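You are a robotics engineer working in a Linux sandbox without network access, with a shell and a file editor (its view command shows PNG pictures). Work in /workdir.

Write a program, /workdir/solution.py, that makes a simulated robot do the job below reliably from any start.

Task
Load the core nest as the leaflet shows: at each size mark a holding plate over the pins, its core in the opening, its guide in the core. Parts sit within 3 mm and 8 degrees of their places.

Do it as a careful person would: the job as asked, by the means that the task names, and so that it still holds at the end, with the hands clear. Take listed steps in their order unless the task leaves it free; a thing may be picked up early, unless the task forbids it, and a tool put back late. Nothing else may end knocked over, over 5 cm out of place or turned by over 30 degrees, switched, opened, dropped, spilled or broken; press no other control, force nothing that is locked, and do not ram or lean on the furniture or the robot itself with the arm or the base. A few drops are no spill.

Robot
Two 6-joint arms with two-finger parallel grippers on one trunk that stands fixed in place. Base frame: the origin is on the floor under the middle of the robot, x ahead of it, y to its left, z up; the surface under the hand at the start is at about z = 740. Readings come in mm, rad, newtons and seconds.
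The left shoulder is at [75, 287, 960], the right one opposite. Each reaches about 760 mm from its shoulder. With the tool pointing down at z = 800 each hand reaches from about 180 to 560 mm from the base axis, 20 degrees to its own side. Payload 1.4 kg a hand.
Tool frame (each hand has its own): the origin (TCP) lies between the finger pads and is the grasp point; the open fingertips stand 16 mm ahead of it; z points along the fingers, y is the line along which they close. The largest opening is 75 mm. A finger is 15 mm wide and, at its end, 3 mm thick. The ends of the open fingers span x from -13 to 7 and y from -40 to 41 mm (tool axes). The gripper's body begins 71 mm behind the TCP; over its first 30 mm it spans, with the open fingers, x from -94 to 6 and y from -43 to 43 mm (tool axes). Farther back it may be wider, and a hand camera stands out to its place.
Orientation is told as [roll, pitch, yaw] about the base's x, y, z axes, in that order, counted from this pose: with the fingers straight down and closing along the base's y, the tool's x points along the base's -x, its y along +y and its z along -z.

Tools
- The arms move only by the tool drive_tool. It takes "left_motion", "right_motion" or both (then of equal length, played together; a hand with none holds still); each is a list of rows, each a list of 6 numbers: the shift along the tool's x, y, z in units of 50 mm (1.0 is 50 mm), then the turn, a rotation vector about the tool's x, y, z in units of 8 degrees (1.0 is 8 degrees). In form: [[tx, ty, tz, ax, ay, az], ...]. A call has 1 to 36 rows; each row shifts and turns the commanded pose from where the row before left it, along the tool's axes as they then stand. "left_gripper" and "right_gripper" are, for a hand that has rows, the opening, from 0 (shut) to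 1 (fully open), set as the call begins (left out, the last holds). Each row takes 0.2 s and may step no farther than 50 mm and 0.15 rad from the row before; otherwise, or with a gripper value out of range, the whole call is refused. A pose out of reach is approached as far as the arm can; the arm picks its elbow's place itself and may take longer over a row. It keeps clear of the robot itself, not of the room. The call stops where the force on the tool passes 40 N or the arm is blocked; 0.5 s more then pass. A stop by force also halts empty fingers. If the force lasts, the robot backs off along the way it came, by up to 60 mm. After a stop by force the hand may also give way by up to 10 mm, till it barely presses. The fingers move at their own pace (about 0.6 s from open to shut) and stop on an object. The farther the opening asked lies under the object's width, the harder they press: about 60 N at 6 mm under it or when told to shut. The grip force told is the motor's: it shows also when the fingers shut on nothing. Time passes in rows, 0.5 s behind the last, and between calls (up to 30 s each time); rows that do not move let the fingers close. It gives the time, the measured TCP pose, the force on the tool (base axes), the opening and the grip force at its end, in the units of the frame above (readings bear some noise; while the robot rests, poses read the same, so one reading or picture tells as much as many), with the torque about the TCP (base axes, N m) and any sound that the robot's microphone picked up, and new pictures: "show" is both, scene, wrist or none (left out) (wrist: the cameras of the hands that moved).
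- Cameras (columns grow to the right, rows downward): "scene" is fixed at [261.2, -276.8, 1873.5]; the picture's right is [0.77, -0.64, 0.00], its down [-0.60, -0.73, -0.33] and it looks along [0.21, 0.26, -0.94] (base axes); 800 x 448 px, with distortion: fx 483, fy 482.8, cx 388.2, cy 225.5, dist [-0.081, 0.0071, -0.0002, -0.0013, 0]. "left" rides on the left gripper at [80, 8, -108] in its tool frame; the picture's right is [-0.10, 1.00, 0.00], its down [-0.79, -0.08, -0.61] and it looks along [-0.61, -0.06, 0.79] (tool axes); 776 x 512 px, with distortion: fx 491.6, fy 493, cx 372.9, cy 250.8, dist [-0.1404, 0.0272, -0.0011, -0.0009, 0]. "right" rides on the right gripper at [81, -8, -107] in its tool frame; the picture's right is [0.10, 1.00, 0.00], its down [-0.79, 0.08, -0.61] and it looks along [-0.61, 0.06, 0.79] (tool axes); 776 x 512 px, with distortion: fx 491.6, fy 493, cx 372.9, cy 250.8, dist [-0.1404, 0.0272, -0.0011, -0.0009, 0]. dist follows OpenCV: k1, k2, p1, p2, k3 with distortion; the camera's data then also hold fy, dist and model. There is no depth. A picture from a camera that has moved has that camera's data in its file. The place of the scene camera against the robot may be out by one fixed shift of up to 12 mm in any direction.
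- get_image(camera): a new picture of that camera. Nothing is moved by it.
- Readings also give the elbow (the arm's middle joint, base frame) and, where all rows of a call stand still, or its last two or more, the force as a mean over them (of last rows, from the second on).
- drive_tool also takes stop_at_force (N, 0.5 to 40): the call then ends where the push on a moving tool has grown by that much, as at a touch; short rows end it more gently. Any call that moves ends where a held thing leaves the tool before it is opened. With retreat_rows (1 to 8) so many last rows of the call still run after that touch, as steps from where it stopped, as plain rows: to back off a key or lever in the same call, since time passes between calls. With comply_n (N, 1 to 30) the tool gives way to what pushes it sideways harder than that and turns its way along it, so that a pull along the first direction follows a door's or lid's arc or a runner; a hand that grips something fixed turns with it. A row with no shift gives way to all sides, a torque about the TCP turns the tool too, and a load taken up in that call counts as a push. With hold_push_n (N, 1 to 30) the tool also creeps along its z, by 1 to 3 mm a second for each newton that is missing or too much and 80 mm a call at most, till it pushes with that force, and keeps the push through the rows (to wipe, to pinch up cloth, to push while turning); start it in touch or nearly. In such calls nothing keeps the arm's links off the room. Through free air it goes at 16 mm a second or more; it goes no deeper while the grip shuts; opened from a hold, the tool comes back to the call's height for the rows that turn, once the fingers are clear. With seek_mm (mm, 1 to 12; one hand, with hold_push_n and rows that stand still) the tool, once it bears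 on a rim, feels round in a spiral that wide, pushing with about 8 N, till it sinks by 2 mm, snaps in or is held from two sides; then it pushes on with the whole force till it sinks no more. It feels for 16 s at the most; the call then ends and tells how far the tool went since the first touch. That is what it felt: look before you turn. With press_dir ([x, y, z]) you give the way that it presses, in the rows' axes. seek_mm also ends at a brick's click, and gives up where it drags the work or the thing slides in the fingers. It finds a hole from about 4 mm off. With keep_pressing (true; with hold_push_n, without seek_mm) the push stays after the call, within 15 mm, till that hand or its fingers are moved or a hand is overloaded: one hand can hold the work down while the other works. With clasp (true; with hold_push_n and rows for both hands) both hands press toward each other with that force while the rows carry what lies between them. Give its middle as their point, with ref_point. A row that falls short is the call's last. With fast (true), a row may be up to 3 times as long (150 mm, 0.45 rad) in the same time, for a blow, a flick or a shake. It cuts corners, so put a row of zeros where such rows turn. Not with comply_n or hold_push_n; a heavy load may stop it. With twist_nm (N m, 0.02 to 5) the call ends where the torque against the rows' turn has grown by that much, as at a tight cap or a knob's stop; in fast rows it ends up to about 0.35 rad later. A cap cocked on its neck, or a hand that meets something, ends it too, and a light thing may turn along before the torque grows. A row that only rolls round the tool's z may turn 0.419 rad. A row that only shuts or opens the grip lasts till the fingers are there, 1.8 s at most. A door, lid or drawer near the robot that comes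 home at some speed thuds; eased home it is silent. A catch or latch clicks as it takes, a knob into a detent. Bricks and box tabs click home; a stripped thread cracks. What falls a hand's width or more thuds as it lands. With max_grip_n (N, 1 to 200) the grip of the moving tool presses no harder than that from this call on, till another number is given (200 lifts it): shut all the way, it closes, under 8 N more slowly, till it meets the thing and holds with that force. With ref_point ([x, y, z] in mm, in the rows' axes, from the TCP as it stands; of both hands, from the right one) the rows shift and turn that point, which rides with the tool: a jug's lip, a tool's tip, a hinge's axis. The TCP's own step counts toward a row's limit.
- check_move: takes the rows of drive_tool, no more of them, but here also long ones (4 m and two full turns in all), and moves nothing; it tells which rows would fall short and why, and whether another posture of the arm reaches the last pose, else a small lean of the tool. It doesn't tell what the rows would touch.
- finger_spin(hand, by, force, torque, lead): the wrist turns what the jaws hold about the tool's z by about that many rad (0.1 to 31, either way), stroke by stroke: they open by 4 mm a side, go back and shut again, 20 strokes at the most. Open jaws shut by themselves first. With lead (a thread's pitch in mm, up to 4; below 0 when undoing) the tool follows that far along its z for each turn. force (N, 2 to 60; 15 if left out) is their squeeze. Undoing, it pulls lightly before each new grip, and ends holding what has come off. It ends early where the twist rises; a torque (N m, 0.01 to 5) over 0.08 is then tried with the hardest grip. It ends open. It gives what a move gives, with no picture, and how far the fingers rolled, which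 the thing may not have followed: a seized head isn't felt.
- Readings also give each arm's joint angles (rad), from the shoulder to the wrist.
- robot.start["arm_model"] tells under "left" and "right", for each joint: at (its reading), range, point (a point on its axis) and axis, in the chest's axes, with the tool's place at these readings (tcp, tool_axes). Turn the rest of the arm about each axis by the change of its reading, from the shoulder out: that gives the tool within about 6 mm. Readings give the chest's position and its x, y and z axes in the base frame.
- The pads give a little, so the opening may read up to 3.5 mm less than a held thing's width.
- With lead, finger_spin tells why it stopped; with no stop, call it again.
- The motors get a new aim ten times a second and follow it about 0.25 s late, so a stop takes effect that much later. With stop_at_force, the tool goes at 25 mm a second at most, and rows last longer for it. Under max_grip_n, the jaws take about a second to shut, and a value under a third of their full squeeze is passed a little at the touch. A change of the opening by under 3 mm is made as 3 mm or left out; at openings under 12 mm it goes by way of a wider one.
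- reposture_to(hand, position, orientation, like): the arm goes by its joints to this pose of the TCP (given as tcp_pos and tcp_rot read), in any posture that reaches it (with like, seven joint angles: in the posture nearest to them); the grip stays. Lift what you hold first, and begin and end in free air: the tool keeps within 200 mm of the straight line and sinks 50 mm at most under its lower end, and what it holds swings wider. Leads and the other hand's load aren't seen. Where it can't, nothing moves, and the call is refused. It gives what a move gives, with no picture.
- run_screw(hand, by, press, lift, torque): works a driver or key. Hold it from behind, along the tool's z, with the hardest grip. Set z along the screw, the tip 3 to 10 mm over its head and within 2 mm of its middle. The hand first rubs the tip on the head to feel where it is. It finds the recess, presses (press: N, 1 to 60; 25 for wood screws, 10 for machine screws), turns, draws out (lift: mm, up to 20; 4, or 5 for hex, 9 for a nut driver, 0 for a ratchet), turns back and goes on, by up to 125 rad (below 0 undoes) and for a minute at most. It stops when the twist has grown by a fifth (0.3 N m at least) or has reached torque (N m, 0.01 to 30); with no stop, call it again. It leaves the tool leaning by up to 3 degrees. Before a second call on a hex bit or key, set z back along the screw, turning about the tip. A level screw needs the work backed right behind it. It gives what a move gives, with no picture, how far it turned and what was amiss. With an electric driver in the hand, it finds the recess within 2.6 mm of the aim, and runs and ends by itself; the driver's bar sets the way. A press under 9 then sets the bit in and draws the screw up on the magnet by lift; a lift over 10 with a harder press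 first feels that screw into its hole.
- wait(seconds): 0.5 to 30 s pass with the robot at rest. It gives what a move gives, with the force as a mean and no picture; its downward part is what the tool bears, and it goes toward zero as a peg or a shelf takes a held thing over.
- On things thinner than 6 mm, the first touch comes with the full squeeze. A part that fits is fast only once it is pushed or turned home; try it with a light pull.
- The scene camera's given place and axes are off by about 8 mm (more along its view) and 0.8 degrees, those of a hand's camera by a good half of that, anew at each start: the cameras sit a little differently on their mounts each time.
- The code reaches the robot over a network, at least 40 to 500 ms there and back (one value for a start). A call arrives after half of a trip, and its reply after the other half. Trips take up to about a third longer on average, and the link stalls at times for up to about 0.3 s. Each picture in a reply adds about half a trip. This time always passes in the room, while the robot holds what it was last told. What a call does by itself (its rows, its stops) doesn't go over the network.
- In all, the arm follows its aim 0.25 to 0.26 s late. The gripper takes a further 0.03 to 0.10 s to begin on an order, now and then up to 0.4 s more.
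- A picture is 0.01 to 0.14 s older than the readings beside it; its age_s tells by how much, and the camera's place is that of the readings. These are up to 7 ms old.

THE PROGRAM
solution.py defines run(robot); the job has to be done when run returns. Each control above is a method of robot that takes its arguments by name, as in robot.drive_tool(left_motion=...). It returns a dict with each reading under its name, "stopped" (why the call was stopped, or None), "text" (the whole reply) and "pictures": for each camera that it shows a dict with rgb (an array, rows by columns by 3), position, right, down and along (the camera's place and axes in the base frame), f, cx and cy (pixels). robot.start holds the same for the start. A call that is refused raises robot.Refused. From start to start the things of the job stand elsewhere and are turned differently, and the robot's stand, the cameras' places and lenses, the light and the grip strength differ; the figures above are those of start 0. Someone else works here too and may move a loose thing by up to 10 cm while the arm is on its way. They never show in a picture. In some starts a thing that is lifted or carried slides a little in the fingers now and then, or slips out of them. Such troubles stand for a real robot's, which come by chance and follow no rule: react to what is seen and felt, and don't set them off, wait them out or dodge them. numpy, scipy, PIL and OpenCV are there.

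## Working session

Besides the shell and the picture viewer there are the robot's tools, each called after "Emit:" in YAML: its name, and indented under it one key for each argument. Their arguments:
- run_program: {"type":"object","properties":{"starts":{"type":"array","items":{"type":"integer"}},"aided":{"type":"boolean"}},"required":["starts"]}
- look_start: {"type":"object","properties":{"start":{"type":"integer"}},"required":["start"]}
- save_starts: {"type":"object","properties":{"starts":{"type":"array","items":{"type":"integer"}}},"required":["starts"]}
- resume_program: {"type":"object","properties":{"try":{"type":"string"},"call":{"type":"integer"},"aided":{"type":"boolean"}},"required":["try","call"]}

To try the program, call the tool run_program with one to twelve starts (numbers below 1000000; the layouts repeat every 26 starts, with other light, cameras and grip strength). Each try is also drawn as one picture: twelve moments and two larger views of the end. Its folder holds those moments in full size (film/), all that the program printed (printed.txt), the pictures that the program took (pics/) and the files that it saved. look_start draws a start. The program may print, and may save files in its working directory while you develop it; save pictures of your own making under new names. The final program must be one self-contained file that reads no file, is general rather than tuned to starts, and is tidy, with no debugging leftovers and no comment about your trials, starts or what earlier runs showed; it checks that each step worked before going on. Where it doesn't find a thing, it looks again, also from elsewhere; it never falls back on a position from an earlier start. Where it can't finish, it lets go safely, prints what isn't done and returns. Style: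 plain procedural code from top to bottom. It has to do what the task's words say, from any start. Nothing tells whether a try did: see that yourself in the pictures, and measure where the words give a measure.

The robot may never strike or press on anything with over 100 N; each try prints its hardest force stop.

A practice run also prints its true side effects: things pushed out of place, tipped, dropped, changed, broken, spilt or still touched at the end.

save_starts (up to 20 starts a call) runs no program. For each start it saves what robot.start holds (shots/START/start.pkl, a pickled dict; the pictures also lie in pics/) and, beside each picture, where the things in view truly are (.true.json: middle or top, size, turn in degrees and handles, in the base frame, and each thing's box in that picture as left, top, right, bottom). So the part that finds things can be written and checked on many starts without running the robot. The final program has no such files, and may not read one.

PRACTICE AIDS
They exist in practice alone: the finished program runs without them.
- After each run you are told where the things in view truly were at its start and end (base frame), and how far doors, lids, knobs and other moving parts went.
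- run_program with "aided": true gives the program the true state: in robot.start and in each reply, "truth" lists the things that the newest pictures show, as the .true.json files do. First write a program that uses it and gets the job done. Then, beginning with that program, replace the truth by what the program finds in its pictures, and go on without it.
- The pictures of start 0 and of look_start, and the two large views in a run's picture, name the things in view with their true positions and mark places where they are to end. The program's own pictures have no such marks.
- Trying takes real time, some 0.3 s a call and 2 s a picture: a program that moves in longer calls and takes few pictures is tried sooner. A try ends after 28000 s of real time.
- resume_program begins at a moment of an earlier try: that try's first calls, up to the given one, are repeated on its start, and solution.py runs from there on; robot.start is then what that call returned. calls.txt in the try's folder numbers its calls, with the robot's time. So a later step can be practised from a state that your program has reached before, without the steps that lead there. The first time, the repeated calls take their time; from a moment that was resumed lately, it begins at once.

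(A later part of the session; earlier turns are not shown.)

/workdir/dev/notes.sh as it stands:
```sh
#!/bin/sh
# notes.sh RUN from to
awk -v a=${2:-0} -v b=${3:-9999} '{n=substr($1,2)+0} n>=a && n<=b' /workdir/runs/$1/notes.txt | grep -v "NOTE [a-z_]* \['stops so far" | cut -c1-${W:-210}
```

```bash
cd /workdir; W=420 dev/notes.sh 023_start63 55 200; W=420 dev/notes.sh 023_start63 280 380; cat tmp/n1.py
```

```text
[63 144s]   picked 30.0 [-0.5 -0.2  0.7] [-0.4 -0.   0. ] q 0.94/126
[88 169s] NOT LOWERED 20 q 0.87/126 q 0.70/67 base [-2.3 -2.4  0.1] end [ 0.5 -1.  16.2] F [3.8, -4.8, 2.0]
[88 169s]      path 0.8,-1.5,4 1.4,-1.6,3 1.7,-1.4,3 1.5,-1.3,3 1.3,-1.1,2 1.2,-1.2,2 1.4,-1.4,2 1.3,-1.3,2 1.3,-1.4,2 1.4,-1.2,2 1.3,-1.2,2 1.1,-1.1,1 1.2,-1.1,2 1.1,-1.2,2 1.3,-1.0,2 1.2,-0.9,2 0.9,-1.0,2 0.9,-1.0,1 0.6,-0.9,1 0.5,-1.0,1
[90 171s] HELD SHIFTED [ 0.1  0.  -0.3] [-0.2  3.3  0.5] q 0.78/127
[113 192s] NOT LOWERED 20 q 0.87/127 q 0.69/68 base [-0.8 -0.4 -0.4] end [ 0.4 -1.3 15.5] F [3.9, -5.9, 0.0]
[113 192s]      path 0.5,-2.6,3 0.4,-2.9,1 0.5,-2.8,1 0.8,-2.6,1 0.6,-2.5,1 0.5,-2.3,1 0.4,-2.3,1 0.5,-2.2,1 0.5,-2.1,1 0.5,-1.9,1 0.2,-1.7,1 0.4,-1.8,1 0.5,-1.6,1 0.5,-1.6,1 0.4,-1.7,1 0.8,-1.4,1 0.6,-1.4,1 0.4,-1.4,1 0.4,-1.4,1 0.4,-1.3,0
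[115 195s] HELD SHIFTED [ 7.8 -0.5  5.6] [ 3.8 12.3 -0.2] q 0.87/140
[138 217s] NOT LOWERED 20 q 0.79/141 q 0.73/107 base [ 0.1 -0.7  1.7] end [ 1.  -1.  15.3] F [2.8, -1.5, 0.6]
[138 217s]      path 0.3,-0.8,5 -0.5,-0.1,3 1.0,0.1,3 1.1,-0.2,1 1.7,-1.0,1 3.1,-2.1,1 3.1,-2.2,1 3.2,-2.1,1 3.2,-1.6,1 3.1,-1.7,1 3.0,-1.9,1 2.7,-1.8,1 2.6,-1.9,1 2.4,-2.0,1 1.7,-1.4,1 1.1,-0.8,1 1.1,-0.8,1 1.1,-0.9,1 1.1,-0.8,0 1.0,-1.0,0
[140 219s] HELD SHIFTED [ 0.4  0.  -0.3] [-0.1  3.8  0.3] q 0.75/145
[163 240s] NOT LOWERED 20 q 0.72/145 q 0.67/113 base [-1.  -0.2  0.2] end [ 0.3  0.9 12.5] F [-10.8, 7.5, 5.0]
[163 240s]      path -0.4,0.5,-0 -0.5,0.4,-0 -0.6,0.1,-0 -0.7,-0.1,-1 -0.7,0.4,-1 -0.7,0.5,-2 -0.6,0.4,-2 -1.2,-0.2,-2 -0.8,0.1,-2 -0.8,0.1,-2 -0.8,0.1,-2 -0.7,0.1,-2 -0.5,0.5,-2 -0.5,0.4,-2 -0.5,0.4,-2 -0.5,0.4,-2 -0.5,0.3,-2 -0.5,0.3,-2 -0.9,-0.5,-2 0.3,0.9,-2
[165 246s] NOTE drive_tool ['stopped in row 19 (left hand): the held thing left the tool; the commanded pose is now the measured one']
[165 246s] ! mishap left ('plate', 0) 0.0 stopped in row 19 (left hand): the held thing left the tool; the commanded pose is now the measured one [ 340.8 -102.   799.8]
[165 246s] lost ('plate', 0) [375.9 -87.2 778. ] yaw -61.0 tilt 4.9
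[171 261s] not at seat ('plate', 0) [0. 0. 0.] tilt 0.4 q 0.00/0 q 0.96/123
[171 261s]   candidate ('plate', 0) [363.  -72.4 742.2] yaw 118.3 tilt 0.1 q 0.96/156
[173 266s] spotted ('plate', 0) [362.6 -71.5 742.4] yaw 118.5 tilt 0.3 q 0.96/152
[173 266s] PLAN ('plate', 0) ('right', 12, True, array([506.3,   2.6])) 0.1s
[182 281s]   picked 30.0 [-0.6 -0.2  0.3] [-0.1 -0.9  0.1] q 0.80/126
[283 484s] PLAN ('plate', 2) ('right', 0, True, array([ 501.9, -249.4])) 0.1s
[293 504s]   picked 21.8 [ 0.2 -0.2  0.3] [-0.1 -0.1  0.1] q 0.90/119
[295 512s] HELD SHIFTED [ 1.  -0.3  7.1] [2.3 0.1 0. ] q 0.63/121
[318 532s] NOT LOWERED 20 q 0.66/121 q 0.95/39 base [-0.1 -2.  -1.5] end [ 1.3  0.4 17.5] F [4.0, -1.2, -1.1]
[318 532s]      path -0.5,-0.6,2 -0.4,-1.0,2 -0.3,-0.7,2 2.7,-0.0,2 2.7,-0.1,2 2.6,0.3,2 2.6,0.2,2 2.4,0.2,2 2.3,0.2,2 2.4,-0.5,2 2.0,0.1,2 2.0,-0.1,2 1.8,0.1,2 1.8,0.2,2 2.0,0.2,2 2.0,-0.2,2 1.9,-0.3,2 1.8,0.1,2 1.8,-0.3,2 1.3,0.4,3
[343 556s] NOT LOWERED 20 q 0.67/121 q 0.94/31 base [-0.3 -1.7 -1.9] end [ 0.6  0.5 12.8] F [-1.2, -1.7, 8.1]
[343 556s]      path 0.5,-0.3,3 0.5,0.5,3 0.7,-0.7,2 0.9,0.3,2 0.8,0.3,2 0.7,0.4,1 0.9,0.5,1 1.0,0.7,1 0.9,0.9,-1 1.0,0.8,-2 1.0,0.8,-2 1.0,0.8,-2 1.0,0.4,-2 0.9,0.7,-2 0.9,0.6,-2 0.7,0.7,-2 0.7,0.7,-2 0.7,0.7,-2 0.7,0.5,-2 0.6,0.5,-2
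[345 558s] HELD SHIFTED [-0.3  0.4 -3.5] [-3.8 -1.8  0.1] q 0.65/119
[354 570s]   lowered 6 q 0.66/119 q 0.95/38 base [-0.6  1.  -2. ] end [-0.7  1.7  1.9] F [-4.8, -1.8, 7.9]
[354 570s]      path 0.6,0.4,2 0.5,0.3,2 -0.7,0.6,-2 -0.6,0.5,-6 -0.2,0.7,-12 -0.7,1.7,-13
[359 578s] SEATED ('plate', 2) [-1.9 -0.8  3.8] tilt 1.0 q 0.85/141 q 0.71/62
[359 578s] PLAN ('core', 0) ('right', 24, True, array([506.3,   2.6])) 0.0s
[370 594s]   picked 41.6 [ 0.1 -0.5  1.2] [-0.7 -1.   0.2] q 0.85/114
exec(open('/workdir/dev/lib.py').read())
rb=SimpleNamespace(start=pickle.load(open('shots/0/start.pkl','rb')))
arms={h:make_arm(rb,h) for h in HANDS}
for r in sorted(glob.glob('runs/%s_*'%sys.argv[1])):
    run,L=load(r); out=[]; last=None; seq=[]
    for l in L+[('drive',)]:
        if l[0]=='nudge': seq.append(l)
        if l[0]=='drive':
            if seq:
                _,c,hand,q0,path,q,cmd,sg,held,err=last; a=arms[hand]
                lag=(forward(a,cmd-sg)-forward(a,q))[:3,3]
                out.append('%s%d:%d/%.0f'%(held[0][0],held[1],len(seq),-lag[2]))
            seq=[]; last=l
    print(r[5:],' '.join(out))
```

```bash
cd /workdir; for r in runs/023_*; do echo $r; grep -A1 -E "lowered|LOWERED" $r/notes.txt | grep path | cut -d' ' -f8- | cut -c1-130; done | head -130
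```

```text
runs/023_start52
path 0.1,-0.4,3 0.8,-0.8,2 0.3,-0.3,-1 -0.4,0.0,-4 -0.1,-0.3,-6 0.3,0.0,-16
path -1.3,0.6,-0 -0.3,0.2,-2 -1.1,-0.1,-4 -0.6,0.4,-4 -0.6,0.3,-8 -1.0,-0.2,-14
path -0.8,-0.4,-0 -0.7,0.1,-1 -0.7,0.3,-6 -0.1,-0.8,-13
path 0.9,0.4,2 0.9,0.4,-1 0.7,0.1,-1 -0.3,-0.4,-7 -0.7,-1.4,-10
path -2.0,-0.9,-1 -0.2,-0.3,-3 -0.3,-0.6,-6 0.3,0.2,-9
path -2.8,-0.4,-0 -0.8,-0.4,-2 -0.1,-0.2,-4 -0.0,0.1,-7 0.3,-0.3,-10
path -0.7,0.0,-1 0.2,-0.3,-1 0.3,-0.5,-2 0.5,-0.4,-3 -0.1,-0.2,-7 0.8,-0.5,-20
path -0.1,-0.4,4 0.6,-0.1,3 0.5,0.1,1 0.5,-0.4,-1 -0.1,0.3,-3 -0.3,0.1,-5 -0.3,0.5,-6 0.1,0.3,-20
path -0.8,-0.2,-1 -0.6,-0.1,-4 -0.9,0.4,-8 -0.1,0.0,-20
runs/023_start56
path 0.7,-1.0,4 1.5,-1.2,3 1.3,-1.4,3 1.5,-0.6,3 -0.7,2.0,-2 -0.1,2.0,-3 -0.5,1.3,-3 -0.8,1.2,-4 -0.9,0.7,-8 -0.6,1.0,-11 -0.2,2.2
path 0.4,-0.6,3 -0.2,-0.2,0 0.8,-0.6,0 0.5,-0.8,-1 -1.0,-0.1,-4 -0.8,0.1,-7 -1.3,0.1,-14
path 0.0,0.4,1 1.2,0.4,-1 1.5,0.5,-2 0.9,0.6,-3 0.0,0.1,-7 -0.3,0.3,-16
path -0.4,-0.6,4 0.7,-0.5,2 -0.8,-0.1,-2 -0.1,-0.2,-2 -0.1,-0.2,-2 -0.1,0.0,-6 -0.2,0.1,-11
path 0.8,1.2,4 -0.2,0.8,0 0.7,1.1,-1 1.0,1.0,-1 0.3,-0.3,-4 -0.1,-0.3,-7 0.0,0.0,-11
path -0.1,-0.2,3 -1.0,-1.0,1 0.3,-0.0,1 1.6,0.7,0 0.4,-0.2,-3 0.0,-0.3,-5 0.3,-0.3,-6 0.3,-0.3,-11
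path 0.7,0.2,2 -0.0,0.1,-1 -0.3,-0.5,-2 -0.5,-0.4,-5 -0.5,-0.6,-7 -0.2,-0.3,-19
path -0.3,0.0,3 -0.1,0.0,1 0.9,0.6,-0 1.1,0.7,-2 1.7,0.3,-4 1.7,-0.1,-5 1.1,0.0,-5 1.8,-1.1,-20
path 0.6,-0.8,1 1.0,0.1,-1 -0.5,-0.5,-4 -0.2,-0.4,-7 0.6,-0.1,-21
runs/023_start57
path 1.1,-2.0,2 0.0,-1.0,-1 0.3,-0.0,-2 -0.3,0.7,-6 0.2,0.3,-15
path -1.4,0.2,-0 -0.4,-0.5,-1 0.7,1.2,-3 -0.2,0.6,-8 0.5,0.6,-14
path -0.7,0.2,0 -0.4,-0.3,-2 0.3,-0.0,-2 -0.2,-0.4,-5 0.2,-0.8,-9 0.1,-0.0,-15
path -0.9,0.6,1 -0.5,0.0,2 0.8,-0.8,1 3.0,-2.4,1 2.6,-1.5,-1 0.7,-0.6,-2 -0.3,0.3,-9
path -1.1,-0.2,2 -1.8,0.1,1 -1.3,0.1,-2 0.2,0.6,-2 -0.0,0.7,-3 0.2,0.3,-3 0.1,0.0,-7 0.5,-0.1,-10
path -0.3,0.1,2 0.3,0.2,-0 -1.0,0.1,-2 -0.4,0.2,-4 -1.2,-0.2,-6 -0.4,-0.1,-11
path 0.6,0.5,3 1.1,-0.1,0 0.3,0.2,-2 -0.0,0.1,-4 0.4,-0.1,-4 -0.3,-1.1,-5 0.1,-0.6,-5 -0.6,-1.5,-8 -0.6,-1.8,-23
path -1.0,0.6,3 -0.4,-0.3,-0 0.1,-0.8,-2 -0.5,0.2,-5 -0.1,-0.1,-8 0.3,0.0,-21
path 0.8,-0.2,1 -0.5,-0.3,-2 -0.2,0.4,-2 -0.0,-0.4,-5 -0.4,-0.4,-9 -0.1,-0.9,-20
runs/023_start58
path 2.2,-1.3,7 0.3,0.7,2 0.9,-0.5,1 -0.4,0.7,-2 0.1,0.0,-3 0.4,-0.2,-3 0.4,-0.3,-3 0.2,-0.2,-9 0.2,0.3,-15
path 1.5,1.5,4 0.2,0.8,-0 0.3,0.3,-3 0.8,0.4,-4 0.9,0.6,-5 1.3,0.7,-18
path 2.0,0.5,3 -1.1,-0.7,-2 0.4,-0.1,-2 0.5,0.0,-5 0.1,0.2,-8 0.8,0.6,-16
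path -0.3,-0.0,3 0.5,-0.2,3 1.7,-1.0,1 -0.0,-0.2,-3 -0.1,0.1,-4 -0.2,0.4,-7 -0.2,0.0,-11
path 1.9,2.2,3 1.2,0.7,0 -0.2,0.2,-3 -0.5,-0.2,-7 0.3,-0.2,-11
path 1.4,-0.7,-0 0.7,-0.5,-2 0.7,-0.2,-2 0.7,-0.4,-3 0.3,0.3,-3 0.1,-0.2,-10
path -0.5,0.2,-1 -0.3,-0.4,-3 -0.5,0.1,-5 -0.0,0.0,-9 -0.5,-0.1,-22
path 1.4,0.2,3 0.4,-0.8,-2 0.5,-0.6,-5 0.6,-0.6,-5 0.8,-0.7,-20
path 0.2,0.3,1 0.7,-0.2,-2 0.3,-0.4,-4 0.5,-0.5,-7 0.4,-0.3,-20
runs/023_start59
path 0.7,-0.0,4 0.7,-1.6,3 -0.3,-1.1,1 -0.5,-0.3,0 0.1,1.3,-1 -0.4,0.8,-3 -0.1,1.1,-3 -0.7,0.6,-4 -0.8,0.4,-4 -0.7,0.5,-5 -0.6,0.3
path -0.0,-0.6,3 0.3,0.0,1 1.7,0.6,-0 -0.6,-0.4,-4 -0.1,-0.2,-5 0.0,-0.2,-7 -0.2,-0.1,-14
path -0.3,0.2,2 0.4,0.3,1 0.2,0.2,-1 -0.3,-0.4,-2 -0.4,-0.4,-7 -0.0,-0.8,-14
path -0.7,1.3,-1 0.4,0.5,-2 0.5,0.3,-3 0.1,-0.1,-7 0.1,-0.6,-10
path 1.4,0.2,8 1.0,0.4,5 0.2,0.3,2 -1.1,-0.5,-2 0.6,0.6,-2 0.9,1.0,-2 0.8,1.0,-2 0.1,-0.3,-6 0.7,-0.1,-10
path -0.7,0.7,1 -0.0,-0.8,-0 -0.2,0.1,-2 0.0,-0.2,-2 -0.2,-0.5,-9
path -0.4,0.6,1 0.4,-0.9,-0 0.0,-0.9,-4 0.2,-0.9,-8 -0.3,-1.8,-19
path -0.9,-1.0,2 0.1,-0.4,2 1.3,1.0,2 1.0,0.3,-1 -0.3,0.9,-2 -0.9,0.6,-6 -0.2,0.2,-20
path 0.2,1.1,2 0.1,0.8,-1 0.7,0.9,-2 -0.7,0.3,-6 -0.7,0.7,-21
runs/023_start63
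path 0.8,-1.5,4 1.4,-1.6,3 1.7,-1.4,3 1.5,-1.3,3 1.3,-1.1,2 1.2,-1.2,2 1.4,-1.4,2 1.3,-1.3,2 1.3,-1.4,2 1.4,-1.2,2 1.3,-1.2,2 1.1,
path 0.5,-2.6,3 0.4,-2.9,1 0.5,-2.8,1 0.8,-2.6,1 0.6,-2.5,1 0.5,-2.3,1 0.4,-2.3,1 0.5,-2.2,1 0.5,-2.1,1 0.5,-1.9,1 0.2,-1.7,1 0.4,
path 0.3,-0.8,5 -0.5,-0.1,3 1.0,0.1,3 1.1,-0.2,1 1.7,-1.0,1 3.1,-2.1,1 3.1,-2.2,1 3.2,-2.1,1 3.2,-1.6,1 3.1,-1.7,1 3.0,-1.9,1 2.7,
path -0.4,0.5,-0 -0.5,0.4,-0 -0.6,0.1,-0 -0.7,-0.1,-1 -0.7,0.4,-1 -0.7,0.5,-2 -0.6,0.4,-2 -1.2,-0.2,-2 -0.8,0.1,-2 -0.8,0.1,-2 -0.
path 2.3,0.4,5 1.8,0.5,4 1.0,-0.2,2 -0.1,-0.1,-1 0.7,0.1,-1 0.4,-0.0,-2 0.0,0.2,-5 0.1,-0.1,-5 0.2,-0.5,-6 0.4,-0.5,-14
path -0.5,0.1,1 -0.3,0.4,-0 -0.5,0.3,-1 -0.2,0.2,-1 -0.2,0.2,-1 0.0,-0.2,-1 -0.4,-0.2,-5 -0.1,-0.1,-6 0.1,-0.1,-14
path -0.5,-0.6,2 -0.4,-1.0,2 -0.3,-0.7,2 2.7,-0.0,2 2.7,-0.1,2 2.6,0.3,2 2.6,0.2,2 2.4,0.2,2 2.3,0.2,2 2.4,-0.5,2 2.0,0.1,2 2.0,-0
path 0.5,-0.3,3 0.5,0.5,3 0.7,-0.7,2 0.9,0.3,2 0.8,0.3,2 0.7,0.4,1 0.9,0.5,1 1.0,0.7,1 0.9,0.9,-1 1.0,0.8,-2 1.0,0.8,-2 1.0,0.8,-2
path 0.6,0.4,2 0.5,0.3,2 -0.7,0.6,-2 -0.6,0.5,-6 -0.2,0.7,-12 -0.7,1.7,-13
path -0.9,-1.3,1 0.3,0.5,2 1.6,1.9,3 0.8,1.0,-0 -0.2,-0.3,-4 0.3,0.2,-4 0.3,0.3,-4 0.1,0.3,-7 0.3,-0.2,-10
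path -1.8,-1.4,-0 -0.7,-0.6,-2 0.5,0.1,-3 0.2,0.2,-6 0.7,0.2,-10
path -1.7,-0.1,0 -1.2,-0.7,-2 -0.1,-0.5,-5 -0.3,-0.3,-8
path -0.9,0.9,4 -0.2,0.8,2 0.0,-0.4,-0 0.6,0.2,-1 0.8,0.3,-4 0.6,0.3,-6 1.5,0.5,-20
path -0.2,-0.6,2 0.1,-0.8,-3 -0.2,-0.0,-5 0.6,0.2,-19
path -0.3,0.9,4 0.4,0.8,2 1.2,0.9,-1 0.3,-0.4,-3 0.1,-0.6,-6 0.4,-1.0,-21
runs/023_start65
path -0.8,0.7,0 0.1,0.1,-1 0.1,-0.4,-2 0.2,0.6,-4 0.2,0.8,-9 0.6,1.0,-14
path 0.4,-0.3,3 -1.0,0.6,-0 -0.3,0.9,-2 -1.0,0.2,-4 -0.5,0.6,-5 -0.8,0.4,-14
path 0.0,-0.6,2 -0.1,-0.2,-1 0.3,-0.2,-2 -0.5,-0.1,-5 -0.1,0.1,-14
path -2.2,1.4,0 -0.9,0.7,-1 -0.1,-0.7,-5 0.5,-0.8,-9
path 0.8,1.2,4 -0.5,-0.2,1 -0.4,-0.6,-1 0.8,-0.0,-1 1.0,0.6,-2 0.9,0.5,-2 -0.2,-0.2,-4 0.2,-0.1,-4 0.1,-0.3,-7 0.3,0.1,-11
path 0.3,-0.8,2 1.1,-0.9,1 -0.2,-0.4,-1 1.0,-0.4,-3 0.7,0.2,-3 -0.3,0.2,-9
path -0.1,-0.9,2 -0.6,-0.5,-1 -0.1,-0.6,-3 -0.1,-1.0,-3 -0.3,-0.4,-8 -0.3,-0.2,-20
path -1.4,-0.5,0 -0.4,-0.2,-1 1.0,-0.2,-4 1.0,0.2,-4 0.2,-0.4,-9 0.9,-0.3,-21
path -0.2,0.1,4 0.8,0.0,3 0.8,1.4,1 0.5,0.4,-1 0.4,0.1,-2 0.4,0.1,-5 0.1,-0.0,-7 0.4,0.2,-19
runs/023_start66
path 2.2,0.0,3 -0.4,0.5,-1 -0.3,0.4,-2 0.4,0.6,-2 0.2,0.2,-2 0.1,0.7,-3 -0.1,0.9,-14
path 2.5,-2.0,3 2.1,-2.0,1 2.3,-1.9,1 2.3,-1.7,1 2.0,-1.7,2 1.9,-1.6,2 2.0,-1.3,2 2.1,-1.2,2 2.0,-1.2,2 1.9,-1.2,2 1.4,-1.8,3 1.9,
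path -0.9,-1.0,1 -0.8,0.5,-1 0.2,-0.2,-3 0.3,-0.1,-4 0.2,-0.4,-5 0.5,-0.5,-14
path 1.0,0.3,2 -0.5,-0.6,-2 -0.2,-0.9,-3 -0.2,-0.8,-3 0.2,-0.2,-4 -0.3,-0.4,-10
path -0.0,0.0,2 -1.0,-0.6,-2 -0.4,-0.3,-3 -0.8,0.4,-6 -0.1,0.4,-10
path -2.4,-0.1,0 -0.7,-0.6,-1 -0.9,0.5,-4 0.2,0.5,-4 0.5,-0.3,-6 0.3,0.1,-10
path 3.6,-1.9,2 -0.2,-1.0,-5 -0.2,-1.0,-7 0.9,-1.3,-20
path 0.1,0.1,3 0.9,0.5,1 0.3,-0.1,-2 -0.1,-0.8,-5 -0.1,-0.2,-7 0.6,0.2,-21
path -0.1,-0.1,2 0.5,0.3,-1 -0.2,-0.7,-3 -0.2,-0.1,-6 0.3,-0.2,-20
runs/023_start67
path 1.3,-0.3,2 0.4,0.6,-2 -0.3,0.7,-4 0.2,0.2,-4 0.2,0.5,-6 0.7,0.7,-15
path 0.6,-0.7,2 0.3,-0.6,-1 -0.2,0.1,-3 -0.1,0.0,-5 0.1,-0.4,-9 0.2,-0.7,-15
path 0.9,0.1,2 -0.2,0.0,-1 -0.1,-0.0,-3 0.1,-0.4,-5 0.2,-0.4,-14
path 0.6,0.8,4 -0.7,-0.2,0 -0.5,-0.3,0 0.1,0.2,0 1.7,1.4,1 2.5,1.3,-1 2.5,1.4,-1 2.3,1.3,-2 2.3,1.4,-2 2.2,1.6,-2 2.2,1.5,-2 2.2,1
path 0.4,0.3,0 0.7,0.7,-0 0.3,0.7,-2 -0.5,-0.3,-5 0.4,-0.2,-11
path 0.9,-0.5,2 0.6,0.1,1 0.4,-0.2,-3 0.5,-0.2,-3 0.6,-0.2,-3 -0.7,-0.3,-10
path 1.1,-0.4,2 -0.1,-0.3,-1 -0.0,-0.6,-2 0.1,0.3,-2 0.5,-0.1,-6 0.3,-0.4,-10
path 0.3,0.8,6 -1.1,0.1,2 -0.4,0.4,2 1.9,1.1,1 1.3,-0.4,-3 0.1,0.1,-7 0.8,0.1,-19
path -0.1,-0.9,2 0.9,-0.2,1 1.1,0.2,-0 0.1,0.2,-5 0.6,0.2,-6 0.8,-0.3,-21
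path -0.6,-0.2,0 -0.4,0.6,-2 -0.5,0.5,-4 0.2,-0.5,-8 0.7,-0.4,-20
runs/023_start69
path -1.3,0.1,1 -1.3,0.5,-1 0.5,-0.3,-2 0.5,-0.4,-2 0.4,1.2,-5 0.1,1.0,-16
path -0.3,-1.3,4 0.3,-0.5,3 -0.3,-0.3,1 -0.0,-0.2,-1 0.1,0.3,-1 -0.0,1.7,-6 -1.4,0.8,-15
path 0.7,0.4,2 -0.3,-0.7,-2 0.1,-0.3,-2 -0.0,-0.3,-6 0.5,-0.0,-15
path -0.9,0.2,5 0.6,-0.6,5 2.5,-1.8,5 -0.4,-0.2,-0 -0.3,-0.3,-1 -0.4,0.4,-2 -0.6,1.0,-6 -1.2,0.4,-10
path 0.2,1.2,2 0.2,0.9,-1 0.7,1.2,-2 -0.1,-0.1,-5 -0.1,0.4,-11
path 0.8,0.0,3 1.8,-0.2,1 0.1,-0.6,-4 -0.2,-0.2,-6 0.6,0.0,-10
path -3.4,-0.3,-1 -0.8,0.7,-2 0.0,0.6,-2 -0.2,-0.0,-7 -0.3,0.1,-21
path -2.8,-1.6,-2 -1.2,-0.7,-5 -0.4,0.1,-9 -0.1,0.1,-22
runs/023_start72
path 0.6,-0.1,3 0.7,-0.6,2 -0.3,0.3,-1 -0.7,0.1,-5 0.1,-0.2,-15
path 0.0,0.3,2 -0.3,-0.4,2 -0.8,0.8,-3 -1.1,0.4,-3 -1.7,0.3,-7 -1.8,-0.3,-15
path -0.2,0.5,-0 -0.3,-0.0,-2 -1.0,-0.3,-7 -0.1,-0.3,-14
path 0.0,-1.7,1 -1.0,-0.3,-2 0.1,0.0,-3 -0.2,-0.6,-5 -0.2,-0.5,-10
path -0.3,1.2,4 0.5,0.5,2 0.1,0.4,-0 0.7,1.0,-2 -0.9,0.1,-5 -0.3,-0.1,-8 -0.2,0.3,-11
path 0.7,1.0,3 -0.7,0.3,-0 -0.8,0.6,-3 0.3,0.2,-5 0.3,0.4,-10
path -1.3,0.7,-2 -1.2,0.6,-3 -0.2,0.1,-4 0.3,-0.2,-8 0.0,-0.1,-21
path 0.8,0.3,5 -0.2,0.4,2 0.9,0.3,-0 0.1,0.2,-2 0.1,-0.2,-4 0.4,0.4,-4 0.6,0.4,-5 -0.5,0.5,-6 -0.2,0.5,-20
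path -0.7,0.1,0 -0.4,0.2,-2 -0.3,-0.4,-3 -0.9,-0.7,-4 -1.0,-1.1,-12 -0.3,-0.5,-21
runs/023_start73
path 0.1,-0.5,3 2.9,-2.1,3 0.4,-0.5,-2 0.4,-0.3,-2 0.1,0.5,-5 -0.1,0.7,-7 0.1,0.2,-16
path -1.0,0.0,-2 -0.5,0.2,-2 -1.3,0.6,-4 -1.0,0.9,-6 -0.8,-0.4,-14
path -1.1,1.1,-1 1.0,0.9,-1 0.1,-1.2,-4 -0.2,-0.1,-6 0.1,-0.9,-14
path 0.7,-1.4,5 0.5,-1.0,3 -1.4,-0.3,-1 -0.9,-0.2,-0 0.9,-1.3,1 3.8,-1.8,-0 3.8,-1.6,-1 3.4,-1.9,-1 3.5,-1.5,-1 3.5,-1.1,-2 3.5,-1
path 1.4,-1.1,3 0.2,-0.3,-1 0.4,0.2,-3 -0.7,-0.2,-8 1.0,-0.0,-10
path -0.9,-2.5,-0 -0.8,-2.0,-0 0.1,-0.3,-1 0.0,0.0,-2 0.0,-0.5,-1 -0.7,0.6,-3 -0.8,0.3,-10
path -0.4,0.1,1 -0.3,0.5,-1 0.2,0.6,-2 0.3,-0.3,-6 -0.6,0.5,-10
path 0.0,-0.1,1 1.1,-1.1,-0 -0.5,-0.5,-5 0.2,-1.2,-19
path -2.4,-1.8,-1 -1.1,-1.0,-3 -0.4,-0.3,-6 -0.3,0.3,-21
path -0.6,0.1,2 0.1,-0.6,1 0.3,-0.2,-1 1.0,-0.1,-2 0.1,-0.4,-3 -0.1,-0.4,-7 -0.1,0.3,-20
```

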